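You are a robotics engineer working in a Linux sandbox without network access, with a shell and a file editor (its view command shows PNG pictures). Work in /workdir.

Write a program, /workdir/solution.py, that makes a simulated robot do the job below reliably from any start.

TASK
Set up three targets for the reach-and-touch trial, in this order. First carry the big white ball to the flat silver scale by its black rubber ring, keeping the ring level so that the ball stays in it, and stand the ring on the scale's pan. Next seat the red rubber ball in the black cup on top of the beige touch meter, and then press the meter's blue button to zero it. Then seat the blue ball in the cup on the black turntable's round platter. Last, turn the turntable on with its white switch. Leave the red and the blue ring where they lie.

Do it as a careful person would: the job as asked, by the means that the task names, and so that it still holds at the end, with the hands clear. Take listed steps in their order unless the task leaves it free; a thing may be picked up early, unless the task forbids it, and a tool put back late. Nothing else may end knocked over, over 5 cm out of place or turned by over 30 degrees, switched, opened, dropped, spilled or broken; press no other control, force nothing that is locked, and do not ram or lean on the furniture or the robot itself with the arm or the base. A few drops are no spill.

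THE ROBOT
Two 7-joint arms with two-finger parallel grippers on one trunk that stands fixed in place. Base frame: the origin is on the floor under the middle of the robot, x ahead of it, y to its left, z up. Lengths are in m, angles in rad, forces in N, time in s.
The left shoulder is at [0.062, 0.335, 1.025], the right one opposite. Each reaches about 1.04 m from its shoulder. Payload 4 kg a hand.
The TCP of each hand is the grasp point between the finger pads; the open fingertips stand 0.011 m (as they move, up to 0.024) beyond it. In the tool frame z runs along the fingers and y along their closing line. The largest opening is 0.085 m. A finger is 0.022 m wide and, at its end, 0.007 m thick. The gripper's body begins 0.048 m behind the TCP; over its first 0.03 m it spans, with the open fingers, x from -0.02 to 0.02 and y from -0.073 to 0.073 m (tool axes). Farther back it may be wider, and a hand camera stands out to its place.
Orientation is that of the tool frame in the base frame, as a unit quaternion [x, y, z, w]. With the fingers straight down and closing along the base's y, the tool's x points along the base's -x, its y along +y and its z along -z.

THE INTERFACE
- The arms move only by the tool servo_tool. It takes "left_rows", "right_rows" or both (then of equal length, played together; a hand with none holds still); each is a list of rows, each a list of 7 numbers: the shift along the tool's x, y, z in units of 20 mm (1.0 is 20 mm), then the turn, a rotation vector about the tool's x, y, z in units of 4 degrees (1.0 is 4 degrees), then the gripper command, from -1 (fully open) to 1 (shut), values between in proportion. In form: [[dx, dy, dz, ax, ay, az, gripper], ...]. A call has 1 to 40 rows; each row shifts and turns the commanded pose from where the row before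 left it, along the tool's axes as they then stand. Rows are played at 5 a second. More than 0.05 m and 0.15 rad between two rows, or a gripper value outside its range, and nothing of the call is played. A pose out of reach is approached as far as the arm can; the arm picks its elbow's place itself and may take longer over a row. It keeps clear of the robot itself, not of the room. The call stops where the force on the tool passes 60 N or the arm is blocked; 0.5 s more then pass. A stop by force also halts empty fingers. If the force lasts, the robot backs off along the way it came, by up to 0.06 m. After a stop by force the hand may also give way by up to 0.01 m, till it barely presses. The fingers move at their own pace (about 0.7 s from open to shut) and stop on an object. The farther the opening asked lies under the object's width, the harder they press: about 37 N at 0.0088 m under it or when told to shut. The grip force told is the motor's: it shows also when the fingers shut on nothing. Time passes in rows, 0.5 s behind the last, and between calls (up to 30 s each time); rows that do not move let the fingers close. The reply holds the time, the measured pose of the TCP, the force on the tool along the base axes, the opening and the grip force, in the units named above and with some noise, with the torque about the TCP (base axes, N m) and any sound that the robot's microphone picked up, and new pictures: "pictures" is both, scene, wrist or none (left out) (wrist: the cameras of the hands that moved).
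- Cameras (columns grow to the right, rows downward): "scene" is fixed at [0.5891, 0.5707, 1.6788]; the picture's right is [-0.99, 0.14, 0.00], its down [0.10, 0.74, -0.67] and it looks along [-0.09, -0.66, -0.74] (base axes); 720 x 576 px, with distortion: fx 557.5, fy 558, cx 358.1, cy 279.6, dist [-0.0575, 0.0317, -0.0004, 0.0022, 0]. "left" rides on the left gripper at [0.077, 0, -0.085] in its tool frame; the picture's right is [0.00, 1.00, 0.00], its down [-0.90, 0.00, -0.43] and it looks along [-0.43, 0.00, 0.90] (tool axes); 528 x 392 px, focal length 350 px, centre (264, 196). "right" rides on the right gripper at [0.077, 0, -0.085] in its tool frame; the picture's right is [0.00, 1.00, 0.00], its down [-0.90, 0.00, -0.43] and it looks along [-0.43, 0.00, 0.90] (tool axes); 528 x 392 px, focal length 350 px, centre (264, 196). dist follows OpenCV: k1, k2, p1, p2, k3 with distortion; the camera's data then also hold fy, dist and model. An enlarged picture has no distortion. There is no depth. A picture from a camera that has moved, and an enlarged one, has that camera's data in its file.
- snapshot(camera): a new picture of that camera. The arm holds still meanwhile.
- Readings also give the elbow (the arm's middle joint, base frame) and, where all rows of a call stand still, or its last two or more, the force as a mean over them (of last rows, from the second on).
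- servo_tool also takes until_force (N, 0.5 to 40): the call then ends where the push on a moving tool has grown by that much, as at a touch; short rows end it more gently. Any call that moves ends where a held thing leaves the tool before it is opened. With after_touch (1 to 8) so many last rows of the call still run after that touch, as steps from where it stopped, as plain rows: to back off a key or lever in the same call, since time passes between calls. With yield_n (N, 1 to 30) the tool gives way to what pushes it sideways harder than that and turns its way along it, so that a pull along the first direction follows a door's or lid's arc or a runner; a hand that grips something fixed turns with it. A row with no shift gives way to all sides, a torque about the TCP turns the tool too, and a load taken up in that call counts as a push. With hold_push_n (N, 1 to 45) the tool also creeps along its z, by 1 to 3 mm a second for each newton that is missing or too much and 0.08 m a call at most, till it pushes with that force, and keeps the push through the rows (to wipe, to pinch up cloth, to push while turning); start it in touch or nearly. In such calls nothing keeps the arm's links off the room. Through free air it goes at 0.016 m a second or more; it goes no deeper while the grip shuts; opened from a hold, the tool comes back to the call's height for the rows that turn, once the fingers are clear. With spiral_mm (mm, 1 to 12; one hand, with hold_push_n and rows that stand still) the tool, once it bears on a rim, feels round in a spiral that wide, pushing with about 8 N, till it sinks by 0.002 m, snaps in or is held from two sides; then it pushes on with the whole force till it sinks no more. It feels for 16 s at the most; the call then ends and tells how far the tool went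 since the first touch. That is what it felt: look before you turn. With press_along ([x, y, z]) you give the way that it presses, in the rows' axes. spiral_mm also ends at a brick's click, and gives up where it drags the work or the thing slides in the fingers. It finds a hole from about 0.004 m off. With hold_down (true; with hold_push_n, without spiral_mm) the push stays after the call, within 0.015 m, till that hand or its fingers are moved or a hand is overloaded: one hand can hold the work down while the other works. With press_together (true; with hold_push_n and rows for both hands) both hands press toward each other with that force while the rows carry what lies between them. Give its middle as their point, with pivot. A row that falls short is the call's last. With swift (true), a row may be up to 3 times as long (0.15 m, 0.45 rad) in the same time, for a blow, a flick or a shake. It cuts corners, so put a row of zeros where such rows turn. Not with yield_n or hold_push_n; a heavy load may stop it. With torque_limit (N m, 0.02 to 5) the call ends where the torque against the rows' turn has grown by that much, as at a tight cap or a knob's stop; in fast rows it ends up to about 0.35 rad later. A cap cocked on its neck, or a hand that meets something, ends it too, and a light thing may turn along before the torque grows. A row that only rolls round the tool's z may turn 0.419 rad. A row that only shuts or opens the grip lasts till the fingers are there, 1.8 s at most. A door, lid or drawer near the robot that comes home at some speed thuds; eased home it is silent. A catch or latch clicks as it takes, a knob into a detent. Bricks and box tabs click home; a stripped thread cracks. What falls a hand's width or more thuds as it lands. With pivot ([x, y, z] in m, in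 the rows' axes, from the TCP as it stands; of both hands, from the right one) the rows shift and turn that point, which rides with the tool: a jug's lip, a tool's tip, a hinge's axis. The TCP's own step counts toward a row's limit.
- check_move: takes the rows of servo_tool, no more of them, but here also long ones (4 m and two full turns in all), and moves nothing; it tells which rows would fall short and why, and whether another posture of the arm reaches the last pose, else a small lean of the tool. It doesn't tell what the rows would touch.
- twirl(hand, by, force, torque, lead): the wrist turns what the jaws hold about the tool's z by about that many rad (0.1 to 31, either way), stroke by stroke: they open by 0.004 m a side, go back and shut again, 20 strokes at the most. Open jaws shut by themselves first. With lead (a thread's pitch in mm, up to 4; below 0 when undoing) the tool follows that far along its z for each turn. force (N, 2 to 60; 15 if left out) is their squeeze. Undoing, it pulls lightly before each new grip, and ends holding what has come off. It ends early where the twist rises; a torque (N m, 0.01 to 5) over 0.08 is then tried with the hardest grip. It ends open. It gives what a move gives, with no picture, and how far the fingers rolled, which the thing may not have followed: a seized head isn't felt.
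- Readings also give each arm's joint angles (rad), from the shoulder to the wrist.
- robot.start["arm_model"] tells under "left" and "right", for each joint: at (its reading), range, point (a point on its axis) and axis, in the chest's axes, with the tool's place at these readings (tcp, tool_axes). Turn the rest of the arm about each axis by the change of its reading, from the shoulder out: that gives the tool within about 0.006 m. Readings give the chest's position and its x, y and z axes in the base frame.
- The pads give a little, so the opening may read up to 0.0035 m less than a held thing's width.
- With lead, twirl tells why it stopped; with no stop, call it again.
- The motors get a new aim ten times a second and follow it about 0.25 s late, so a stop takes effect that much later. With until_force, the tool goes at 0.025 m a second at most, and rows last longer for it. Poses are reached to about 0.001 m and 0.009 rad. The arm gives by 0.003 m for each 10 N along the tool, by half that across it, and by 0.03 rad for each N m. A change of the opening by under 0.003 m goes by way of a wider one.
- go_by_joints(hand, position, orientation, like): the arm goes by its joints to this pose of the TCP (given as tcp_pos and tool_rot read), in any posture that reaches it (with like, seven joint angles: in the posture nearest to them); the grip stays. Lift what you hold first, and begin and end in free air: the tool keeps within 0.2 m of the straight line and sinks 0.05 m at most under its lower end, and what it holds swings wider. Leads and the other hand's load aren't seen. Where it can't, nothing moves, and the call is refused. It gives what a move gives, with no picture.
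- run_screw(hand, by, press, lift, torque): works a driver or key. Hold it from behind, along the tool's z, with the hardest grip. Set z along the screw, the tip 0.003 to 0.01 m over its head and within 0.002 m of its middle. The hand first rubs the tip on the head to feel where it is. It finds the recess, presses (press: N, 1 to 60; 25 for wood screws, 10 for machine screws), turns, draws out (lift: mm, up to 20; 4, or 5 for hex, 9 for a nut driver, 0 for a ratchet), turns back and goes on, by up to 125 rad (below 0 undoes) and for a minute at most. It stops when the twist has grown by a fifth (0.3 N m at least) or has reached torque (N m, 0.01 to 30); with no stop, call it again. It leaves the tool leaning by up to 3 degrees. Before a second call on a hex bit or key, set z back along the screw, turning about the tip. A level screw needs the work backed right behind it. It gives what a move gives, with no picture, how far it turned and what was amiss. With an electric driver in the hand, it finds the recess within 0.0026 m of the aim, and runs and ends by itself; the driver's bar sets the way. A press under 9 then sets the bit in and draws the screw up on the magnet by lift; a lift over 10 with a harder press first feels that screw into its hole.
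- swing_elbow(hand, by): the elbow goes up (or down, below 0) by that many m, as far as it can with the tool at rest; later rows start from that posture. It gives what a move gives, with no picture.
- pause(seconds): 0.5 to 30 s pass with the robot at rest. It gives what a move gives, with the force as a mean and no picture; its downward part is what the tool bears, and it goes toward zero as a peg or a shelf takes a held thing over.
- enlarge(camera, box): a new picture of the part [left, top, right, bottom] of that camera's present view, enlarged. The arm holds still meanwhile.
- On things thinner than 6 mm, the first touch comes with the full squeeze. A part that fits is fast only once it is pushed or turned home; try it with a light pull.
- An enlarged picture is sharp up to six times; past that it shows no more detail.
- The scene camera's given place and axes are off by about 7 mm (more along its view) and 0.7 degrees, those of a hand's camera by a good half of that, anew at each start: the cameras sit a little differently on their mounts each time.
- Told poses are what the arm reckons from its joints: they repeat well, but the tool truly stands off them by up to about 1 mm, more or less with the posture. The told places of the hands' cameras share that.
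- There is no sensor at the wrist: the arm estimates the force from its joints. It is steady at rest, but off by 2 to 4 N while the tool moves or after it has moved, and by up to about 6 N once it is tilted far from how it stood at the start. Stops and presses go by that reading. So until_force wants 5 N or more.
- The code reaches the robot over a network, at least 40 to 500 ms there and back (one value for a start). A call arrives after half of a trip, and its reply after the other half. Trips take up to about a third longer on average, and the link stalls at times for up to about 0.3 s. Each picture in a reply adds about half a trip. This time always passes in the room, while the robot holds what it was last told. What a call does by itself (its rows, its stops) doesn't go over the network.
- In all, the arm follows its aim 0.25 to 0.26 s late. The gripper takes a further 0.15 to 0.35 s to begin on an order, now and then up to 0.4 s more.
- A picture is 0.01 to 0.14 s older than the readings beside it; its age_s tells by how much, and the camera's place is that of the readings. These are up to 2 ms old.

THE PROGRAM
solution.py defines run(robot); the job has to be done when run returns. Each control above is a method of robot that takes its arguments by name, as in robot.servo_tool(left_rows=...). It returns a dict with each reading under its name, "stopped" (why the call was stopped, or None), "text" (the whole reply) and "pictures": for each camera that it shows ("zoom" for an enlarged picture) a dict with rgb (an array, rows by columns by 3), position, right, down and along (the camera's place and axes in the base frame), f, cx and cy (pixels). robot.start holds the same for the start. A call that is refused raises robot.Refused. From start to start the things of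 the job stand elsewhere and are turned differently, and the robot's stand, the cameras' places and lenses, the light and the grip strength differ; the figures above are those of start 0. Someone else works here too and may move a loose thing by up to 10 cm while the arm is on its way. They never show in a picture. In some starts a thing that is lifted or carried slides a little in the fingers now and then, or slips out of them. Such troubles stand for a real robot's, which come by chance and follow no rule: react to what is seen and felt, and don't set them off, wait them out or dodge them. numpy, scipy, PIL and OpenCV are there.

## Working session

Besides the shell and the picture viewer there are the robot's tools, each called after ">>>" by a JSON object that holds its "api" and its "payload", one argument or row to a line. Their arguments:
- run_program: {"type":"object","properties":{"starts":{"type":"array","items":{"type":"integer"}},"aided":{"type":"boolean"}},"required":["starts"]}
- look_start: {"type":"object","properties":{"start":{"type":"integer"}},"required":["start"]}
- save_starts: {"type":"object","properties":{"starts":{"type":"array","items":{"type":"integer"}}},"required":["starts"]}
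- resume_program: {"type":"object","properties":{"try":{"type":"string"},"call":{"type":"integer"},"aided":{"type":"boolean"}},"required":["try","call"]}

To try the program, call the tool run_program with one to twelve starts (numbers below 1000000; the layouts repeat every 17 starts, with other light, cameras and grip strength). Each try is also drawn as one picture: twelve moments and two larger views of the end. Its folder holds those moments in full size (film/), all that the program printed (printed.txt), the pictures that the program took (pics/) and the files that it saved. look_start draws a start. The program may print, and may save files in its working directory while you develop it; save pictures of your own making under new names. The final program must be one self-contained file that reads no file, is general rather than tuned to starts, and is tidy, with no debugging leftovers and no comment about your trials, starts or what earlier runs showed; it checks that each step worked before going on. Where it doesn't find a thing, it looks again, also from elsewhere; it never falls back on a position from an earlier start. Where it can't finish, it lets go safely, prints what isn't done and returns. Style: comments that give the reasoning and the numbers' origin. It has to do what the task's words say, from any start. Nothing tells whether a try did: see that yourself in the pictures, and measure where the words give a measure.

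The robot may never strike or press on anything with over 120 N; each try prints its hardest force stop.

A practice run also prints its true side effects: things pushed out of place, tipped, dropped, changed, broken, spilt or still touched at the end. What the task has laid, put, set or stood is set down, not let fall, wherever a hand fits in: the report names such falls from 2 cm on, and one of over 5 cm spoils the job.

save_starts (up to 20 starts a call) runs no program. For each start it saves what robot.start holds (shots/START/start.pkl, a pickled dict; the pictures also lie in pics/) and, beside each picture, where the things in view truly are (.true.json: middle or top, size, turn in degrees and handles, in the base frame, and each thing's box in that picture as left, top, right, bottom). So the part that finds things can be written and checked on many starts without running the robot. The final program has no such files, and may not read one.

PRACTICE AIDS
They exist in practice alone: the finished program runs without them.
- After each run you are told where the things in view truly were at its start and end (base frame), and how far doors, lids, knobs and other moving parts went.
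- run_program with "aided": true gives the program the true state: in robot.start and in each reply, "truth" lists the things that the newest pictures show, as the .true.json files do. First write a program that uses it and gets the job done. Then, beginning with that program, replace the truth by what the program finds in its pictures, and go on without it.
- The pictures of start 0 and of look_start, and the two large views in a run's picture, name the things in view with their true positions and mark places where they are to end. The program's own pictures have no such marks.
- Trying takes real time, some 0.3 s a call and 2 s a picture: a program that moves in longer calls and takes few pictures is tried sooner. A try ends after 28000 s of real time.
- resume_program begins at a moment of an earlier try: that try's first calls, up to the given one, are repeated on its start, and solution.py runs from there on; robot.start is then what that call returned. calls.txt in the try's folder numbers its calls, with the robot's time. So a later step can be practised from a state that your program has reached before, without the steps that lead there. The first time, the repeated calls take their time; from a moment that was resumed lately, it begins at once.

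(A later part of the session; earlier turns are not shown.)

```bash
cd /workdir; ls dev | head -100; wc -l dev/p_*.py; cat dev/build.sh dev/mkexp.sh dev/x24.py
```

```text
brief.sh
build.sh
e.sh
e1.py
e2.py
e3.py
e4.py
e5.py
ed.py
lib0.py
m0.png
m1.png
m2.png
mkexp.sh
mont.py
off.py
old
p_arm.py
p_head.py
p_job.py
p_see.py
pr.sh
sol_010.py
sol_020.py
sol_035.py
stats.py
t1.py
t10.py
t11.py
t12.py
t13.py
t14.py
t15.py
t16.py
t17.py
t18.py
t19.py
t2.py
t20.py
t21.py
t22.py
t23.py
t24.py
t25.py
t26.py
t27.py
t3.py
t4.py
t5.py
t6.py
t7.py
t8.py
t9.py
tile.py
trailer.py
v.png
v2.png
x1.py
x10.py
x11.py
x12.py
x13.py
x14.py
x15.py
x16.py
x17.py
x18.py
x19.py
x2.py
x20.py
x21.py
x22.py
x23.py
x24.py
x3.py
x4.py
x5.py
x6.py
x7.py
x8.py
x9.py
  328 dev/p_arm.py
   73 dev/p_head.py
  697 dev/p_job.py
  342 dev/p_see.py
 1440 total
#!/bin/bash
cd /workdir; cat dev/p_head.py dev/p_see.py dev/p_arm.py dev/p_job.py > solution.py
if [ "$1" = final ]; then sed -i '/^ *trace(/d' solution.py; else cat dev/trailer.py >> solution.py; fi
python -c "import ast;ast.parse(open('solution.py').read())"
#!/bin/bash
# builds solution.py from the parts with an experiment's run(); $1 = experiment file
cd /workdir; cat dev/p_head.py dev/p_see.py dev/p_arm.py dev/p_job.py $1 dev/trailer.py > solution.py
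python -c "import ast;ast.parse(open('solution.py').read())"

# practice only: lets the ring go once on its way, to exercise the recovery; ends after the first step
_carry, _move = Job.carry, Hand.move
DROPPED = set()
def carry(self, hand, goal, **options):
    name = hand.load.name
    if name in DROPPED or name != 'white': return _carry(self, hand, goal, **options)
    DROPPED.add(name)
    rng = np.random.default_rng(int(self.robot.start['pictures']['scene']['rgb'].sum()))
    share = max(0.0, rng.uniform(LO, HI))
    def move(pose, step=0.03, **o):
        if apart(pose.position, hand.pose.position) < 0.02: return _move(hand, pose, step, **o)
        _move(hand, between(hand.pose, pose, share), step, **o)
        hand.opening = hand.reading('width') + 0.002
        print('EXPDROP', name, round(share, 2), hand.pose.position, round(bearing(hand.pose.axes[:, 2])))
        hand.play(hand.rows(between(hand.pose, pose, 0.05), 0.003), **o)
        hand.reply = self.robot.pause(seconds=1)
        raise Trouble('practice drop')
    hand.move = move
    try: _carry(self, hand, goal, **options)
    finally: del hand.move
Job.carry = carry
for _n in ('seat_red_ball', 'zero_meter', 'seat_blue_ball', 'switch_on'): setattr(Job, _n, lambda self: None)
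LO, HI = -0.2, 0.45
```

```bash
cd /workdir; cat dev/p_head.py dev/p_arm.py
```

```text
"""Sets up the three targets of the reach-and-touch trial.

The hand cameras survey the table. The right hand carries the white ball by its ring to
the scale, seats the red ball on the touch meter and zeroes the meter; the left hand seats
the blue ball on the turntable and switches that on. Each thing is looked at again just
before the hand gets to it, and each step is checked before the next one begins.

Lengths are in m, forces in N. Yaw and pitch are in degrees. Sizes of things were measured
in rectified pictures and by touch; their places always come from the present pictures.
"""
from collections import deque, namedtuple
from itertools import chain, cycle, product

import cv2
import numpy as np
from scipy.optimize import least_squares
from scipy.spatial.transform import Rotation

UP = np.array([0.0, 0.0, 1.0])
TABLE = 0.85                        # height of the table's top

RADIUS = {"white": 0.05, "red": 0.03, "blue": 0.028}
WHITE_ON_RING = 0.052               # from the ring's foot to the middle of the white ball
RING_RADIUS, RING_HEIGHT = 0.0395, 0.014

SCALE_HALF = np.array([0.11, 0.085])    # half its length and half its width
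PAN_TOP = TABLE + 0.018
PAN_FROM_SCALE = np.array([0.018, 0])   # in a device's own axes, x runs from front to back
SCALE_PRINT = [[-0.086, 0], [-0.086, -0.055]]           # the display and the tare button

CUP_RADIUS = 0.0395                 # outside; both cups are alike
METER_TOP = TABLE + 0.051
METER_RIM, METER_SEAT = TABLE + 0.075, TABLE + 0.066    # seat: where the ball's foot rests
BUTTON_TOP, BUTTON_SIDE = TABLE + 0.063, 0.02
BUTTON_FROM_CUP = np.array([-0.131, -0.045])
METER_FROM_CUP, METER_HALF = np.array([-0.055, 0]), np.array([0.105, 0.08])
CORD_FROM_CUP, CORD_HALF = np.array([0.2, 0]), np.array([0.15, 0.05])   # the strip it lies in

DECK_TOP, PLATTER_TOP = TABLE + 0.046, TABLE + 0.056    # the turntable's lid and platter
PLATTER_RADIUS, CUP_ORBIT = 0.095, 0.045
PLATTER_RIM, PLATTER_SEAT = TABLE + 0.072, TABLE + 0.063
DECK_FROM_PLATTER, DECK_HALF = np.array([-0.036, 0]), np.array([0.14, 0.104])
DISPLAY_FROM_PLATTER = np.array([-0.148, 0.004])
DISPLAY_HALF = np.array([0.013, 0.043])
SWITCH_FROM_PLATTER = np.array([-0.148, 0.080])         # the lever's pivot


class Trouble(Exception):
    """A step could not be done, or did not work."""


def heading(yaw):
    return np.array([np.cos(np.radians(yaw)), np.sin(np.radians(yaw)), 0.0])


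def bearing(vector):
    return np.degrees(np.arctan2(vector[1], vector[0]))


def at_height(point, z):
    return np.array([point[0], point[1], z])


def apart(a, b):
    """The distance of two points as seen from above."""
    return np.hypot(a[0] - b[0], a[1] - b[1])


def offset(origin, yaw, local):
    """Points given by x and y in a thing's own axes, in the base frame."""
    return origin + np.asarray(local) @ np.array([heading(yaw), heading(yaw + 90)])


# ---------------------------------------------------------------------------- moving

OPEN = 0.085
CAMERA = np.array([0.077, 0, -0.085])       # in the tool's axes
CAMERA_TILT = 25.4                          # it looks this much steeper than the fingers
# The TCP's height for free travel: go_by_joints may sink 0.05 m under it, and the fingers
# then still pass 0.04 m over the highest thing, the red ball on the meter.
SAFE = TABLE + 0.24
WITHDRAW = 0.045                            # back along the fingers, this frees them of a thing
# Joint angles with the elbow up and out, well off the straight-up upper arm where the
# shoulder would have to spin round. The two arms' joints are mirror images of each other.
EASY_POSTURE = np.array([-0.3, 0.8, -0.7, 1.4, 0.3, 1.0, 0.0])
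EASY_WEIGHT = np.array([0.3, 1.0, 0.6, 0.0, 0.3, 0.6, 0.3])

# The gripper's body, the box under it, the camera and the wrist as spheres in the tool's
# axes: x, y, z and radius.
BODY_SPHERES = ([[0, 0, -0.07, 0.03], [-0.032, 0, -0.1, 0.025], [*CAMERA, 0.03]]
                + [[0, 0, z, 0.047] for z in np.arange(-0.11, -0.32, -0.04)])

Pose = namedtuple("Pose", "position axes")
# An upright box on the table, given by the middle of its top, and all that lies within
# `rounding` of it. With no width, that makes a ball on a post.
Block = namedtuple("Block", "top yaw half rounding")
# A held thing: the pose at which it was gripped, its middle in the tool's axes, and the
# opening that frees it.
Load = namedtuple("Load", "name home middle opening")


def tool_axes(yaw, pitch):
    """Fingers pointing toward yaw and pitch under level, with the camera on top."""
    sine, cosine = np.sin(np.radians(pitch)), np.cos(np.radians(pitch))
    x, z = heading(yaw) * sine + UP * cosine, heading(yaw) * cosine - UP * sine
    return np.column_stack([x, np.cross(z, x), z])


def shifted(pose, shift):
    return Pose(pose.position + shift, pose.axes)


def backed(pose, distance):
    return shifted(pose, -distance * pose.axes[:, 2])


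def between(a, b, share):
    turn = Rotation.from_matrix(a.axes.T @ b.axes).as_rotvec()
    return Pose(a.position + share * (b.position - a.position),
                a.axes @ Rotation.from_rotvec(share * turn).as_matrix())


def camera_pose(target, distance, yaw, slope=90):
    """The pose from which the hand's camera looks down this slope at the target."""
    axes = tool_axes(yaw, slope - CAMERA_TILT)
    return Pose(target - distance * tool_axes(yaw, slope)[:, 2] - axes @ CAMERA, axes)


def clearance(spheres, blocks):
    """The least gap between the spheres and the blocks; below 0 they overlap."""
    gaps = [1.0]
    for block in blocks:
        local = (spheres[:, :3] - block.top) @ Rotation.from_euler(
            "z", block.yaw, degrees=True).as_matrix()
        local[:, :2] = np.abs(local[:, :2]) - block.half
        outside = np.linalg.norm(np.maximum(local, 0), axis=1)
        gaps.append(np.min(outside - block.rounding - spheres[:, 3]))
    return min(gaps)


def fingertip(opening):
    """How far the fingertips stand beyond the TCP: they swing forward as they shut.

    An arc of the fingers' 0.0575 m links, from 0.011 when open to 0.024 when shut.
    """
    return np.sqrt(0.0575 ** 2 - (opening / 2 - 0.0055) ** 2) - 0.033


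def hand_spheres(pose, opening=OPEN):
    """Spheres that hold the hand. A finger's pad and joint move with it, its knuckle less so."""
    pad, tip = opening / 2, fingertip(opening)
    finger = [(pad + 0.0035, tip - 0.009, 0.011), (pad + 0.0075, tip - 0.036, 0.013),
              (pad + 0.0175, tip - 0.051, 0.013), (0.032 + pad / 2, -0.06, 0.02)]
    spheres = np.array(BODY_SPHERES + [[0, side * y, z, radius]
                                       for y, z, radius in finger for side in (-1, 1)])
    return np.column_stack([pose.position + spheres[:, :3] @ pose.axes.T, spheres[:, 3]])


class Arm:
    """The arm's geometry, to choose postures and to tell how easy a pose is."""

    def __init__(self, start, side):
        model = start["arm_model"][side]
        self.mirror = 1 if side == "right" else -1
        self.zero, self.range = np.array(model["at"]), np.array(model["range"])
        self.points = np.array(model["point"]) + start["chest position"]
        self.directions = np.array(model["axis"])
        self.tool = Pose(np.array(model["tcp"]) + start["chest position"],
                         np.array(model["tool_axes"]).T)
        self.shoulder = self.points[1]

    def forward(self, joints):
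        """The tool's pose, and its Jacobian."""
        turns = Rotation.from_rotvec(self.directions * (joints - self.zero)[:, None]).as_matrix()
        axes, shift, points, directions = np.eye(3), np.zeros(3), [], []
        for point, direction, turn in zip(self.points, self.directions, turns):
            points.append(axes @ point + shift)
            directions.append(axes @ direction)
            shift, axes = shift + axes @ (point - turn @ point), axes @ turn
        position = axes @ self.tool.position + shift
        jacobian = np.hstack([np.cross(directions, position - np.array(points)), directions]).T
        return Pose(position, axes @ self.tool.axes), jacobian

    def posture(self, pose):
        """The joint angles nearest to the easy posture that reach the pose, or None."""
        joints = EASY_POSTURE.copy()
        for step in range(80):
            now, jacobian = self.forward(joints)
            error = np.r_[pose.position - now.position,
                          Rotation.from_matrix(pose.axes @ now.axes.T).as_rotvec()]
            pull = 0.4 * EASY_WEIGHT * (EASY_POSTURE - joints) * (step < 65)
            change = pull + jacobian.T @ np.linalg.solve(
                jacobian @ jacobian.T + 1e-4 * np.eye(6), error - jacobian @ pull)
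            joints = np.clip(joints + change / max(1, np.abs(change).max() / 0.3), *self.range.T)
        return joints if np.abs(error).max() < 0.001 else None

    def ease(self, pose):
        """How far (rad) the joints stay from their ends at this pose; -1 if out of reach."""
        joints = self.posture(pose)
        if joints is None:
            return -1
        # An elbow bent by under 0.3 rad has next to no reach left.
        return min(np.min(joints - self.range[:, 0]), np.min(self.range[:, 1] - joints),
                   joints[3] - 0.3)


class Hand:
    """One arm with its gripper and camera. A move that doesn't arrive raises Trouble."""

    def __init__(self, robot, side):
        self.robot, self.side = robot, side
        self.arm = Arm(robot.start, side)
        self.reply = robot.start
        self.opening = OPEN                 # as asked of the fingers
        self.load = None
        self.balance = None                 # the table's colour as this camera shows it
        self.mount = np.zeros(6)            # the camera's shift and turn off its told place

    def reading(self, name):
        return self.reply[f"{self.side}_{name}"]

    @property
    def pose(self):
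        return Pose(np.array(self.reading("tcp_pos")),
                    Rotation.from_quat(self.reading("tool_rot")).as_matrix())

    def holds(self):
        """Fingers that are asked for an opening press only while something is between."""
        return self.load is not None and self.reading("grasp_force") > 3

    def room(self, pose, blocks, opening=OPEN):
        """1 where the hand has 2 cm to the blocks and 0.4 rad to its joints' ends; less with less.

        That is room enough. It counts at the pose and where the hand comes and goes.
        """
        ends = (pose, backed(pose, WITHDRAW))
        gap = min(clearance(hand_spheres(end, opening), blocks) for end in ends) / 0.02
        return gap if gap < 0 else min(1, gap, *(self.arm.ease(end) / 0.4 for end in ends))

    def roomiest(self, options, blocks):
        """Of options (drawback, pose, ...), the one whose room most outweighs its drawback."""
        best = max(options, key=lambda option: self.room(option[1], blocks) - option[0])
        trace('ROOM', best[0], best[1].position, bearing(best[1].axes[:, 2]), self.room(best[1], blocks))
        if self.room(best[1], blocks) < 0.1:
            raise Trouble(f"there is no room for the {self.side} hand")
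        return best

    def load_at(self, pose):
        """A sphere round the load with the hand at this pose, 5 mm wider for its sliding."""
        if not self.holds():
            raise Trouble(f"the {self.side} hand has lost its load")
        radius = RADIUS.get(self.load.name, RING_RADIUS)
        return np.r_[pose.position + pose.axes @ self.load.middle, radius + 0.005]

    def look(self):
        picture = self.robot.snapshot(camera=self.side)["pictures"][self.side]
        if self.balance is None:
            # The first picture shows mostly the grey table, which so becomes (1, 1, 1).
            upper = picture["rgb"][:FINGER_PIXELS[:, 1].min()].reshape(-1, 3)
            self.balance = np.median(upper, axis=0).astype("f") + 4
        return View(picture, self.balance, self.mount)

    def rows(self, pose, step):
        """servo_tool's rows for the straight line from the present pose to this one."""
        start = self.pose
        shift = pose.position - start.position
        turn = Rotation.from_matrix(start.axes.T @ pose.axes).as_rotvec()
        count = int(max(np.linalg.norm(shift) / step, np.linalg.norm(turn) / (4 * step))) + 1
        return [[*(shift @ between(start, pose, row / count).axes / count / 0.02).tolist(),
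                 *(np.degrees(turn) / count / 4).tolist(), float(1 - 2 * self.opening / OPEN)]
                for row in range(count)]

    def play(self, rows, **options):
        """Plays the rows, and gives the reason if they were stopped."""
        for first in range(0, len(rows), 40):
            self.reply = self.robot.servo_tool(
                **{f"{self.side}_rows": rows[first:first + 40]}, **options)
            if self.reply["stopped"] or "out of reach" in self.reply["text"]:
                return self.reply["stopped"] or "the pose is out of reach"
        return None

    def move(self, pose, step=0.03, within=0.003, **options):
        """A straight move at `step` a row, mended until it is within that of the pose."""
        for _ in range(3):
            stopped = self.play(self.rows(pose, step), **options)
            if stopped:
                raise Trouble(f"the {self.side} hand was stopped: {stopped}")
            miss = np.linalg.norm(self.pose.position - pose.position)
            if miss < within:
                return
        if miss > 0.003:
            raise Trouble(f"the {self.side} hand stays {miss:.3f} m off its aim")

    def feel(self, shift, force=5):
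        """Creeps by that shift, and tells whether a touch ended it."""
        stopped = self.play(self.rows(shifted(self.pose, shift), 0.001), until_force=force)
        if stopped and "force on the tool changed" not in stopped:
            raise Trouble(f"the {self.side} hand was stopped: {stopped}")
        return bool(stopped)

    def grip(self, opening):
        self.opening = opening
        self.play(self.rows(self.pose, 1))

    def take(self, name, middle, opening, widths):
        """Shuts the fingers, and tells whether they press on something of such a width."""
        before = self.opening
        self.grip(opening)
        self.load = Load(name, self.pose, (middle - self.pose.position) @ self.pose.axes, before)
        return widths[0] < self.reading("width") < widths[1] and self.reading("grasp_force") > 6

    def release(self):
        """Opens the fingers as far as they were before the grip, and draws them back."""
        self.grip(self.load.opening)
        self.load = None
        self.withdraw()

    def withdraw(self):
        self.move(backed(self.pose, WITHDRAW), 0.01)

    def overhead(self, pose):
        """The pose raised to the safe height, and drawn in as far as the arm's reach asks."""
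        high = shifted(pose, UP * max(0, SAFE - pose.position[2]))
        nearer = (shifted(high, -way * heading(self.yaw_to(pose.position)))
                  for way in np.arange(0, 0.15, 0.02))
        return next((there for there in nearer if self.arm.ease(there) > 0.1), high)

    def rise(self):
        """Goes up to the safe height. Empty fingers open there, out of the camera's way."""
        if self.pose.position[2] < SAFE - 0.01:
            self.move(self.overhead(self.pose))
        if self.load is None and self.opening < OPEN:
            self.grip(OPEN)

    def travel(self, pose):
        """Goes anywhere: up, across by the joints into an easy posture, and down."""
        high = self.overhead(pose)
        joints = self.arm.posture(high)
        if joints is None:
            raise Trouble(f"the {self.side} hand can't reach {pose.position.round(2)}")
        self.rise()
        aim = dict(hand=self.side, position=high.position.tolist(), like=joints.tolist(),
                   orientation=Rotation.from_matrix(high.axes).as_quat().tolist())
        try:
            self.reply = self.robot.go_by_joints(**aim)
        except self.robot.Refused:
            # Higher up and nearer the aim, the joints have more room to find a way.
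            trace('REFUSED')
            self.move(shifted(between(self.pose, high, 0.5), 0.05 * UP))
            self.reply = self.robot.go_by_joints(**aim)
        if self.reply["stopped"]:
            raise Trouble(f"the {self.side} arm was stopped: {self.reply['stopped']}")
        if np.linalg.norm(high.position - pose.position) > 0.001:
            self.move(pose)

    def park(self):
        """High up on its own side, out of the other hand's way."""
        place = np.array([0.55, -0.45 * self.arm.mirror, SAFE + 0.06])
        if apart(self.pose.position, place) > 0.05:
            self.travel(Pose(place, tool_axes(0, 65)))

    def yaw_to(self, point):
        return bearing(point - self.arm.shoulder)

    def look_at(self, point, distance, turn=0):
        """A picture of the point from straight above, or as nearly so as the arm reaches."""
        for slope in (90, 80, 70, 60, 50):
            pose = camera_pose(point, distance, self.yaw_to(point) + turn, slope)
            if self.arm.ease(shifted(pose, UP * max(0, SAFE - pose.position[2]))) > 0.1:
                break
        self.travel(pose)
        return self.look()

    def calibrate(self, sightings, height):
        """Finds the camera's mount from views of one point, and gives that point.

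        Each sighting is a view and the point as placed by it. A mount's error turns with
        the hand while the point stays, which tells the two apart. The weights are the
        spreads to be expected: for the mount 3.5 mm across its view, 6 mm along it and 0.35
        degrees; for a sighting 0.6 mm across it and more along it; 1 mm for the known height.
        """
        def misfit(unknown):
            shift, turn, point = unknown.reshape(3, 3)
            parts = [shift / [0.0035, 0.0035, 0.006], turn / 0.006, [(point[2] - height) / 0.001]]
            for view, seen in sightings:
                sight = (seen - view.origin) @ view.axes
                miss = ((point - view.told_origin) @ view.told_axes
                        - shift - sight - np.cross(turn, sight))
                along = sight * (miss @ sight) / (sight @ sight)
                parts += [(miss - along) / 0.0006, along / (0.0006 + 0.03 * sight @ sight)]
            return np.concatenate(parts)

        fit = least_squares(misfit, np.r_[np.zeros(6), sightings[0][1]], x_scale=0.001)
        trace('CAL', fit.x[6:], fit.x[:6], round(fit.cost, 1))
        # A sound fit leaves a cost of a few units; far more means that the point has moved.
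        if fit.cost > 25:
            raise Trouble("the views don't agree")
        self.mount = fit.x[:6]
        return fit.x[6:]
```

```bash
cd /workdir; cat dev/p_job.py
```

```text
# ---------------------------------------------------------------------------- the job

TRIES = 8                           # of each step

# Where the cameras go, 0.48 m over the table, until all things are found. One picture
# covers about 0.5 by 0.7 m; together they cover all that the arms reach.
STATIONS = [("left", 0.68, 0.15), ("right", 0.65, -0.16), ("right", 0.41, -0.05),
            ("left", 0.41, 0.18), ("right", 0.46, -0.36), ("left", 0.46, 0.45),
            ("right", 0.74, -0.40), ("left", 0.74, 0.42), ("right", 0.56, 0.0),
            ("right", 0.88, -0.22), ("left", 0.88, 0.15)]
# After a round that has missed something they all move, and glare and fingers with them.
STATION_SHIFTS = [(0, 0), (-0.06, 0.04), (-0.02, -0.06), (-0.02, 0.06), (-0.07, -0.04)]

# The ball overhangs the ring, so the fingers come from the side, as flat as the box under
# the gripper allows. Their tips stop 6 mm short of the ring's middle: 3 mm farther they
# would squeeze the ball, 3 mm less and they would slip off the ring.
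RING_PITCH, RING_SHORT = 26, 0.006
RING_YAWS = range(-45, 116, 5)      # what the right wrist can do with fingers so flat
# Openings asked: the first tries the 79 mm ring with some 10 N and can't squeeze the ball
# out if it misses; the second holds it with the full force.
RING_TRY, RING_SQUEEZE = 0.070, 0.062
RING_HELD = (0.0725, 0.0785)        # openings read on the ring; more is the ball
SKIM = 0.0008                       # the fingers' lower corners over the table
ON_PAN = 0.025                      # this near the pan's middle, the whole ring is on the pan

# From the TCP to the middle of a gripped ball. The pads, which swing forward, are then centred
# on a small ball. The white one is wider than they open: their tips meet it at 0.0373 and
# hold it by friction if pressed on by 2 mm. Pressed on by 6 mm they would stay wedged on it.
DEPTH = {"white": 0.035, "red": 0.0105, "blue": 0.0105}
# Openings read on a ball that is well held. Under 83.5 mm, the white one slants too much
# at the fingertips for their friction.
BALL_HELD = {"white": (0.0835, 0.088), "red": (0.056, 0.063), "blue": (0.052, 0.059)}

WALL_OPENING = 0.046                # astride the empty ring's wall, with a finger mid-hollow
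ROLL_OPENING = 0.028                # pushed by fingers this far apart, a ball keeps its course
# The way of the fingertips' upper corners that rolls that ball into its ring, as distance
# before the ring's middle and height. They push under the ball's middle, where their friction
# can't jam it. At the rim they rise with the ball's back, so that it climbs and leaves the
# light ring within a centimetre of its place. They end just short of the seated ball.
ROLL_WAY = np.array([[0.046, 0.055], [0.09, 0.055], [0.103, 0.043], [0.112, 0.021],
                     [0.135, 0.021], [0.15, 0.034]])


def ring_pose(foot, yaw, short=RING_SHORT):
    """The pose that grips a ring standing at foot.

    The fingers are 22 mm wide, and their slanting tips meet the ring 13 mm over its foot.
    """
    axes = tool_axes(yaw, RING_PITCH)
    corner = foot + SKIM * UP - heading(yaw) * (short + 0.013 * np.tan(np.radians(RING_PITCH)))
    return Pose(corner + 0.011 * axes[:, 0] - fingertip(0.078) * axes[:, 2], axes)


def wall_pose(foot, yaw, pitch, side):
    """The pose that grips the empty ring's left or right wall, with one finger in its hollow.

    The wall is 17 mm thick. The fingertips slant: their low corners stay 2 mm over the ring's
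    foot, and what meets the wall lies about over these corners.
    """
    axes = tool_axes(yaw, pitch)
    corner = offset(foot + 0.002 * UP, yaw, [-0.004, side * (RING_RADIUS - 0.008)])
    return Pose(corner + 0.011 * axes[:, 0] - fingertip(0.017) * axes[:, 2], axes)


def roll_poses(foot, ball, pitch):
    """The poses that push the white ball along its floor and into the ring at foot."""
    yaw, first = bearing(foot - ball), apart(foot, ball) + 0.058
    axes = tool_axes(yaw, pitch)
    corner = axes @ [0.011, 0, fingertip(ROLL_OPENING)]
    return [Pose(foot - way * heading(yaw) + np.interp(way, *ROLL_WAY.T) * UP - corner, axes)
            for way in (first, *ROLL_WAY[ROLL_WAY[:, 0] < first, 0][::-1])]


class Job:
    def __init__(self, robot):
        self.robot = robot
        self.left, self.right = Hand(robot, "left"), Hand(robot, "right")
        self.known = {}                     # each thing as it was last seen
        self.views = []                     # from the stations, each with its hand
        self.ring_home = None               # the black ring's foot where it first stood
        self.ring = None                    # where the hand last left that ring
        self.ring_set_down = False          # whether that was on the pan, and on purpose
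        self.watch_yaws = cycle((-55, -80))
        self.station_shifts = deque(STATION_SHIFTS)

    def other(self, hand):
        return self.left if hand is self.right else self.right

    # ------------------------------------------------------------------------ finding

    def floor_under(self, point):
        """The device that a ball at this place lies on, if any, and the height of its foot."""
        meter, turntable, scale = (self.known[name] for name in ("meter", "turntable", "scale"))

        def over(origin, yaw, middle, half):
            away = point - offset(origin, yaw, middle)
            return np.all(np.abs([away @ heading(yaw), away @ heading(yaw + 90)]) < half)

        floors = [(apart(point, meter.cup) < CUP_RADIUS, "meter", METER_SEAT),
                  (over(meter.cup, meter.yaw, METER_FROM_CUP, METER_HALF), "meter", METER_TOP),
                  (apart(point, turntable.cup) < CUP_RADIUS, "turntable", PLATTER_SEAT),
                  (apart(point, turntable.platter) < PLATTER_RADIUS, "turntable", PLATTER_TOP),
                  (over(turntable.platter, turntable.yaw, DECK_FROM_PLATTER, DECK_HALF),
                   "turntable", DECK_TOP),
                  (over(scale.middle, scale.yaw, [0, 0], SCALE_HALF), "scale", PAN_TOP)]
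        return next(((name, z) for under, name, z in floors if under), (None, TABLE))

    def blocks(self, *but):
        """What stands on the table, for keeping clear of it; a device counts with its controls."""
        blocks = []
        for name, thing in self.known.items():
            if name in ("meter", "turntable"):
                blocks.append(Block(thing.cup, 0, [0.036, 0.036], 0))
            if name in but:
                continue
            if name == "meter":
                top = offset(at_height(thing.cup, BUTTON_TOP), thing.yaw, METER_FROM_CUP)
                cord = offset(at_height(thing.cup, TABLE + 0.01), thing.yaw, CORD_FROM_CUP)
                blocks += [Block(top, thing.yaw, METER_HALF, 0),
                           Block(cord, thing.yaw, CORD_HALF, 0)]
            elif name == "turntable":
                top = offset(at_height(thing.platter, PLATTER_RIM), thing.yaw, DECK_FROM_PLATTER)
                blocks.append(Block(top, thing.yaw, DECK_HALF, 0))
            elif name == "scale":
                blocks.append(Block(thing.middle, thing.yaw, SCALE_HALF, 0))
            else:
                blocks += [Block(thing, 0, [0, 0], RADIUS[name]),
                           Block(at_height(thing, TABLE + RING_HEIGHT), 0, [0.035, 0.035], 0)]
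        return blocks

    def find(self, name, view):
        """The named thing as this picture shows it, or None."""
        if name == "meter":
            return find_meter(view)
        if name == "turntable":
            return find_turntable(view)
        if name == "scale":
            return find_scale(view, self.known.get("meter"))
        floor = self.floor_under(self.known[name])[1] if name in self.known else TABLE
        if name == "white":
            return find_white_ball(view, floor)
        return find_small_ball(view, name, floor)

    def survey(self, near=None):
        """Looks from one station after another, nearest first, until every thing has a place."""
        def missing():
            return [name for name in ("meter", "turntable", "scale", *RADIUS)
                    if name not in self.known]

        for side, x, y in sorted(STATIONS, key=lambda s: 0 if near is None else apart(s[1:], near)):
            if not missing():
                break
            hand = getattr(self, side)
            station = at_height(np.add((x, y), self.station_shifts[0]), TABLE)
            if apart(self.other(hand).pose.position, station) < 0.29:
                self.other(hand).park()
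            view = hand.look_at(station, 0.48, -hand.yaw_to(station))
            self.views.append((view, hand))
            for name in missing():
                found = self.find(name, view)
                if found is not None:
                    self.known[name] = found
        if missing():
            self.station_shifts.rotate(-1)
            raise Trouble("not found anywhere: " + ", ".join(missing()))

    def look_closely(self, hand, name):
        """A view of a ball from straight above it.

        If the ball isn't there, the hand looks again turned, and then all over the table.
        """
        misses = 0
        for _ in range(7):
            last = self.known[name]
            view = hand.look_at(last, 0.28, 25 * (misses % 2))
            ball = self.find(name, view)
            if ball is None:
                misses += 1
                if misses % 2 == 0:
                    self.survey(near=self.known.pop(name))
                    self.other(hand).park()
                continue
            self.known[name] = ball
            if apart(ball, last) < 0.03 and self.floor_under(ball) == self.floor_under(last):
                return view
        raise Trouble(f"the {name} ball can't be made out from close by")

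    def look_again(self, hand, name, sightings=None):
        """Makes sure that a ball is still in its place, and makes that place surer.

        With a list of earlier sightings, all of them together mend the camera's mount too.
        """
        view = hand.look()
        ball, last = self.find(name, view), self.known[name]
        if ball is None or apart(ball, last) > 0.02:
            raise Trouble(f"the {name} ball isn't where it was")
        floor = self.floor_under(last)[1]
        if sightings is None:
            # Known heights are surer than the ball's size: it lies low, or on a ring's rim.
            heights = floor + RADIUS[name] + np.array([0, RING_HEIGHT])
            self.known[name] = view.slid(ball, heights[np.abs(heights - ball[2]).argmin()])
        else:
            sightings.append((view, ball))
            self.known[name] = hand.calibrate(
                sightings, floor + (WHITE_ON_RING if name == "white" else RADIUS[name]))
        return self.known[name]

    def sight(self, hand, name):
        """Two sightings of a ball in its ring, with the hand turned between them."""
        sightings = [(self.look_closely(hand, name), self.known[name])]
        ball = self.known[name]
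        turned = [camera_pose(ball, 0.22, hand.yaw_to(ball) + turn * hand.arm.mirror, slope)
                  for slope in (90, 75) for turn in (-50, 50, -30, 30)]
        hand.move(next((pose for pose in turned if hand.arm.ease(pose) > 0.25), hand.pose))
        self.look_again(hand, name, sightings)
        return sightings

    def find_things(self):
        """The cameras sit up to 1 cm off their told places, which each one has to learn."""
        self.survey()
        self.sight(self.right, "red")
        self.sight(self.left, "blue")
        # A slanting view shows a cup's side wall too, so the steepest one places it best.
        for name in ("meter", "turntable"):
            rough = self.known[name]
            view, hand = min(self.views, key=lambda seen: apart(seen[0].origin, rough.cup))
            view.remount(hand.mount)
            self.known[name] = self.find(name, view) or rough

    # ------------------------------------------------------------------------ handling

    def pick_ball(self, hand, name):
        """Grips a ball from above, looking at it twice more on the way."""
        ball, radius = self.known[name], RADIUS[name]
        # A pitch of 72 puts the camera over the ball, where a ring doesn't shift its outline.
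        options = [(abs(turn) / 3600 + (72 - pitch) / 100,
                    backed(Pose(ball, tool_axes(hand.yaw_to(ball) + turn, pitch)), DEPTH[name]))
                   for turn in range(-90, 91, 15) for pitch in (72, 62, 52, 42)]
        pose = hand.roomiest(options, self.blocks(name, self.floor_under(ball)[0]))[1]
        hand.travel(hand.overhead(backed(pose, 0.07)))
        self.look_again(hand, name)
        hand.move(backed(pose, 0.07), 0.025)
        ball = self.look_again(hand, name)
        for deeper in (0, 0.002, 0.004):
            hand.move(backed(Pose(ball, pose.axes), DEPTH[name] - deeper),
                      within=0.001, until_force=15)
            # Asking for 8 mm under its width gives nearly the full squeeze.
            held = hand.take(name, ball, min(2 * radius, OPEN) - 0.008, BALL_HELD[name])
            trace('PICK', name, ball, hand.load.middle, hand.reading("width"), hand.reading("grasp_force"))
            if held:
                return
            hand.grip(OPEN)
        raise Trouble(f"the fingers get no hold on the {name} ball")

    def pose_to_put(self, hand, goal):
        """The pose that has the load at the goal, as steep as the arm easily reaches."""
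        for pitch in range(72, 39, -4):
            axes = tool_axes(hand.yaw_to(goal), pitch)
            pose = Pose(goal - axes @ hand.load.middle, axes)
            if hand.arm.ease(shifted(pose, 0.04 * UP)) > 0.25:
                break
        return pose

    def carry(self, hand, goal, **options):
        """Lifts the load until it clears all things by 15 mm, and takes it to the goal."""
        start, blocks = hand.pose, self.blocks(hand.load.name)
        for z in np.arange(min(SAFE, max(start.position[2], goal.position[2])), SAFE + 0.01, 0.005):
            ends = [Pose(at_height(pose.position, z), pose.axes) for pose in (start, goal)]
            way = [between(*ends, share) for share in np.linspace(0, 1, 25)]
            if all(clearance(np.vstack([hand_spheres(pose), hand.load_at(pose)]), blocks) > 0.015
                   for pose in way):
                break
        trace('CARRY z', z)
        if z > start.position[2] + 0.002:
            hand.move(ends[0], 0.01)
        hand.move(ends[1], 0.02, **options)

    def set_down(self, hand, pose, unsure):
        """Lowers the load until it bears, within `unsure` of the pose, and lets go."""
        hand.move(shifted(pose, (unsure + 0.008) * UP), 0.01, within=0.0015)
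        # The force reading wanders, so a touch counts only where there is something to touch.
        for _ in range(4):
            touched = hand.feel(UP * (pose.position[2] - unsure - 0.004 - hand.pose.position[2]))
            if not touched or hand.pose.position[2] < pose.position[2] + unsure:
< truncated lines 285-393 >
...                 break
            pan, place = self.known["scale"].pan, self.place_on_pan()
        else:
            raise Trouble("the scale doesn't stay in its place")
        self.set_down(hand, put, 0.005)
        self.ring, self.ring_set_down = place[0], True
        self.known["white"] = self.ring + WHITE_ON_RING * UP

    def find_ring(self):
        """Places the ring that the white ball has left; False if the ball hides it wholly."""
        hand, ball, floor = self.right, self.known["white"], self.floor_under(self.ring)[1]
        # The camera peers past the ball, first from the side where the ring was left.
        for turn in (0, 120, -120):
            spot = at_height(self.ring, floor) + 0.04 * heading(bearing(self.ring - ball) + turn)
            view = hand.look_at(spot, 0.32)
            rings = [ring for ring in find_rings(view, floor, self.ring, ball)
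                     if all(apart(ring, self.known[name]) > 0.04 for name in ("red", "blue"))]
            trace('RINGS', ball, rings)
            if rings:
                floor = self.floor_under(rings[0])[1]
                self.ring = at_height(view.slid(rings[0], floor + RING_HEIGHT / 2), floor)
                return True
        if on_rim(ball, floor):
            raise Trouble("the ring under the white ball can't be made out")
        return False

    def move_ring(self, goals):
        """Takes the empty ring to the first goal with room for the hand; False if none has."""
        hand = self.right

        def best_pose(foot, pitch, side):
            blocks = self.blocks(self.floor_under(foot)[0])
            poses = [wall_pose(foot, hand.yaw_to(foot) + turn, pitch, side)
                     for turn in (0, 20, -20, 40, -40, 60, -60)]
            return max(((hand.room(pose, blocks, WALL_OPENING), pose) for pose in poses),
                       key=lambda option: option[0])

        # The ring stays level if pitch and side are the same at both ends; the yaw is free.
        picks = {grip: best_pose(self.ring, *grip) for grip in product((70, 60, 50), (-1, 1))}
        for goal in goals:
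            puts = {grip: best_pose(goal, *grip) for grip in picks if picks[grip][0] > 0.25}
            grip = max(puts, key=lambda grip: min(picks[grip][0], puts[grip][0]), default=None)
            trace('MOVE', goal, grip, grip and (picks[grip][0], puts[grip][0]))
            if grip is None:
                return False
            if puts[grip][0] > 0.25:
                break
        else:
            return False
        pick, put = picks[grip][1], puts[grip][1]
        hand.travel(backed(pick, WITHDRAW))
        hand.grip(WALL_OPENING)
        hand.move(pick, until_force=15)
        held = hand.take("ring", self.ring, 0.004, (0.007, 0.022))
        trace('WALL', hand.reading("width"), hand.reading("grasp_force"))
        if not held:
            raise Trouble("the fingers get no hold on the empty ring")
        try:
            self.carry(hand, shifted(put, 0.02 * UP))
            self.set_down(hand, put, 0.005)
        finally:
            self.ring = (hand.load.home if hand.holds() else hand.pose).position
        return True

    def places_by_ball(self):
        """Free places for the ring near the white ball, on the table or on the pan as that is.

        Those nearest to where the ring belongs come first: there the table is known to be clear.
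        """
        ball = self.known["white"]
        device, floor = self.floor_under(ball)
        places = [at_height(ball, floor) + way * heading(yaw)
                  for way in (0.1, 0.13, 0.17) for yaw in range(0, 360, 3)]
        if device is not None:
            pan = self.known["scale"].pan
            return [place for place in places if device == "scale" and apart(place, pan) < 0.04]
        # 14 mm is for the flanges at the devices' feet.
        blocks = self.blocks("white")
        return sorted((place for place in places
                       if clearance(np.array([[*place, RING_RADIUS]]), blocks) > 0.014),
                      key=lambda place: apart(place, self.ring_home) + 2 * apart(place, ball))

    def pitch_to_roll(self, place, least):
        """The steepest pitch at which the white ball can be rolled into a ring there, or None.

        The hand must keep the least gap to things, and have room to grip the ring afterwards.
        """
        hand, ball = self.right, self.known["white"]
        device = self.floor_under(ball)[0]
        blocks = self.blocks("white", device)
        # The ball may lie against a wall, so it counts 1 cm smaller.
        track = [[*middle, RADIUS["white"] - 0.01]
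                 for middle in np.linspace(ball, at_height(place, ball[2]), 6)[1:]]
        for pitch in (72, 62, 52) if self.floor_under(place)[0] == device else ():
            poses = roll_poses(place, ball, pitch)
            way = [*poses, *(between(*poses[:2], share) for share in (0.25, 0.5, 0.75))]
            spheres = np.vstack([track, *(hand_spheres(pose, ROLL_OPENING) for pose in way)])
            if (clearance(spheres, blocks) > least
                    and all(hand.arm.ease(pose) > 0.1 for pose in (poses[0], poses[-1]))
                    and any(hand.room(ring_pose(place, yaw), blocks) > 0.3 for yaw in RING_YAWS)):
                trace('ROLLS', round(clearance(spheres, blocks), 4), place, bearing(place - ball), apart(place, ball), pitch)
                return pitch
        return None

    def roll_ball_in(self, pitch):
        hand = self.right
        hand.travel(hand.overhead(roll_poses(self.ring, self.known["white"], pitch)[0]))
        first, *rest = roll_poses(self.ring, self.look_again(hand, "white"), pitch)
        hand.grip(ROLL_OPENING)
        hand.move(first, until_force=15)
        for pose in rest:
            hand.move(pose, 0.004, until_force=15)
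        hand.withdraw()

    def lift_ball_in(self):
        hand = self.right
        self.pick_ball(hand, "white")
        # Feeling for the seat would wedge the ball, so the hand stops 4 mm over it.
        put = self.pose_to_put(hand, self.ring + (WHITE_ON_RING + 0.004) * UP)
        self.carry(hand, shifted(put, 0.025 * UP))
        hand.move(put, until_force=10)
        hand.release()

    def put_ball_back(self):
        """After a slip the white ball may lie beside its ring or on its rim: gets it back in.

        The ball is wider than the fingers open, so they hold it only by their tips, and often
        not at all. Rolling is surer; for that the ring is first laid in the ball's way.
        """
        self.left.park()
        for _ in range(4):
            self.look_closely(self.right, "white")
            if not self.find_ring():
                return
            pitch = self.pitch_to_roll(self.ring, 0.001)
            if pitch:
                self.roll_ball_in(pitch)
            else:
                # The ring gets laid to within 3 mm, so its place needs that much more gap.
                goals = (place for place in self.places_by_ball()
                         if self.pitch_to_roll(place, 0.004))
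                # Where the ring has fallen, the next grip may find no room, as it did at home.
                if (apart(self.ring, self.ring_home) > ON_PAN
                        and apart(self.known["white"], self.ring_home) > 0.1):
                    goals = chain(goals, [self.ring_home])
                if apart(self.known["white"], self.ring) > 0.07 and self.move_ring(goals):
                    continue
                self.lift_ball_in()
            self.known["white"] = self.ring + WHITE_ON_RING * UP
        raise Trouble("the white ball isn't back in its ring")

    def weigh_white_ball(self):
        self.survey()
        if self.ring is not None:
            self.put_ball_back()
        if not self.ring_set_down or apart(self.known["white"], self.known["scale"].pan) > ON_PAN:
            sightings = self.sight(self.right, "white")
            self.face_scale()
            try:
                self.carry_ring(sightings)
            finally:
                if self.right.load is not None:
                    self.ring, self.ring_set_down = self.right.pose.position, False
        else:
            self.face_scale()
        self.right.rise()

        expected, pan = self.known["white"], self.watch_scale()
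        # Against the polished pan the ball's edge may be the brighter or the darker side.
        view = self.left.look()
        ball, support = fit_outline(view, view.light, expected, RADIUS["white"], True, 0,
                                    (0.25, 0.12, 0.06))
        trace('ONPAN', support, ball - expected, ball - pan)
        if support < 0.45 or abs(ball[2] - expected[2]) > 0.03:
            raise Trouble("the white ball isn't seen where it was put")
        self.known["white"] = view.slid(ball, expected[2])
        if apart(self.known["white"], pan) > ON_PAN:
            raise Trouble("the white ball isn't on the pan")

    # ------------------------------------------------------------------------ small balls

    def seat_ball(self, hand, name, device, rim, seat):
        radius = RADIUS[name]
        self.survey()
        self.other(hand).park()
        self.look_closely(hand, name)
        cup = self.known[device].cup
        if apart(self.known[name], cup) < 0.015:
            return
        self.pick_ball(hand, name)
        # 6 cm short of the cup, the camera sees it over the ball.
        put = self.pose_to_put(hand, at_height(cup, seat + radius))
        self.carry(hand, shifted(put, 0.035 * UP - 0.06 * heading(hand.yaw_to(cup))))
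        view, load = hand.look(), hand.load_at(hand.pose)
        ball, support = fit_outline(view, view.tint(name), load[:3], radius, True, 1,
                                    (0.35, 0.15, 0.06))
        view.hide([[*ball, load[3]]])
        cups = find_cups(view, rim, cup, 0.03)
        if support < 0.45 or not cups:
            raise Trouble(f"the {name} ball and its cup aren't both seen")
        # The ball may have slid in the fingers: the picture tells how far sideways, and the
        # touch will tell how far down.
        goal = at_height(cups[0], seat + radius)
        put = shifted(hand.pose, goal - view.slid(ball, load[2]))
        trace('CUP', cup, cups[0], ball - load[:3], support)
        hand.move(shifted(put, 0.035 * UP), 0.02)
        self.set_down(hand, put, 0.012)

        self.known[name] = goal
        hand.move(backed(hand.pose, 0.06))
        if apart(self.look_again(hand, name), goal) > 0.012:
            raise Trouble(f"the {name} ball isn't seen in the cup")
        trace('SEATED', self.known[name] - goal)

    def seat_red_ball(self):
        self.seat_ball(self.right, "red", "meter", METER_RIM, METER_SEAT)

    def seat_blue_ball(self):
        self.seat_ball(self.left, "blue", "turntable", PLATTER_RIM, PLATTER_SEAT)

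    # ------------------------------------------------------------------------ controls

    def zero_meter(self):
        hand, rough = self.right, self.known["meter"].button
        for turn in (0, 25, -25):
            buttons = [button for button in find_buttons(hand.look_at(rough, 0.24, turn))
                       if apart(button, rough) < 0.025]
            if buttons:
                break
        else:
            raise Trouble("the zero button isn't seen from close by")
        trace('BUTTON', rough, buttons)
        # The shut fingers lean a little, for reach. Their lowest edge, 11 mm off the tool's
        # axis, comes down 2 mm before the button's middle.
        axes = tool_axes(hand.yaw_to(rough), 78)
        touch = Pose(buttons[0] - fingertip(0) * axes[:, 2] + 0.009 * axes[:, 0], axes)
        hand.grip(0)
        hand.move(shifted(touch, 0.008 * UP), 0.02, within=0.0015)
        # The button sinks 4 mm under a few N and clicks near the bottom.
        hand.feel(-0.018 * UP, force=10)
        clicked = "click" in hand.reply["text"]
        trace('PRESS', clicked, hand.pose.position - touch.position)
        hand.move(shifted(touch, 0.03 * UP))
        if not clicked:
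            raise Trouble("the zero button didn't click")

    def platter_turns(self):
        """Whether the blue ball goes round the platter's middle, as it does in its cup."""
        hand, platter = self.left, self.known["turntable"].platter
        views = [hand.look_at(platter, 0.32)]
        self.robot.pause(seconds=0.7)
        views.append(hand.look())
        balls = [find_small_ball(view, "blue", PLATTER_SEAT) for view in views]
        trace('TURNS', balls, platter)
        if any(ball is None or abs(apart(ball, platter) - CUP_ORBIT) > 0.02 for ball in balls):
            raise Trouble("the blue ball isn't seen on the platter")
        return apart(*balls) > 0.006

    def switch_on(self):
        hand, turntable = self.left, self.known["turntable"]
        for turn in (0, 25, -25):
            pivot = find_switch(hand.look_at(turntable.switch, 0.24, turn),
                                turntable.switch, turntable.yaw)
            if pivot is not None:
                break
        else:
            raise Trouble("the white switch isn't seen from close by")
        trace('SWITCH', turntable.switch, pivot)
        # The lever leans 14 mm forward and stands 18 mm high. The shut fingers come down
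        # 28 mm before its pivot, to 10 mm over the lid, and push it back.
        backward, axes = heading(turntable.yaw), tool_axes(turntable.yaw, 82)
        corner = pivot - 0.028 * backward + 0.01 * UP
        ready = Pose(corner - fingertip(0) * axes[:, 2] - 0.011 * axes[:, 0], axes)
        hand.grip(0)
        hand.move(shifted(ready, 0.03 * UP))
        hand.move(ready, within=0.0015, until_force=15)
        hand.feel(0.033 * backward, force=10)
        trace('PUSH', "click" in hand.reply["text"], hand.pose.position - ready.position)
        hand.move(shifted(ready, 0.01 * backward + 0.03 * UP), 0.015)
        if not self.platter_turns():
            raise Trouble("the platter doesn't turn")
        hand.park()


def run(robot):
    job = Job(robot)
    steps = [("find the things", job.find_things),
             ("stand the white ball's ring on the scale", job.weigh_white_ball),
             ("seat the red ball on the meter", job.seat_red_ball),
             ("zero the meter", job.zero_meter),
             ("seat the blue ball on the turntable", job.seat_blue_ball),
             ("switch the turntable on", job.switch_on)]
    for number, (name, step) in enumerate(steps):
        # Each try of a step begins with empty hands and a fresh look.
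        for _ in range(TRIES):
            try:
                step()
                print(f"Done: {name}")
                break
            except (Trouble, robot.Refused) as trouble:
                print(f"Trying to {name}: {trouble}")
                job.let_go()
        else:
            print("Not done: " + "; ".join(name for name, _ in steps[number:]))
            return
```

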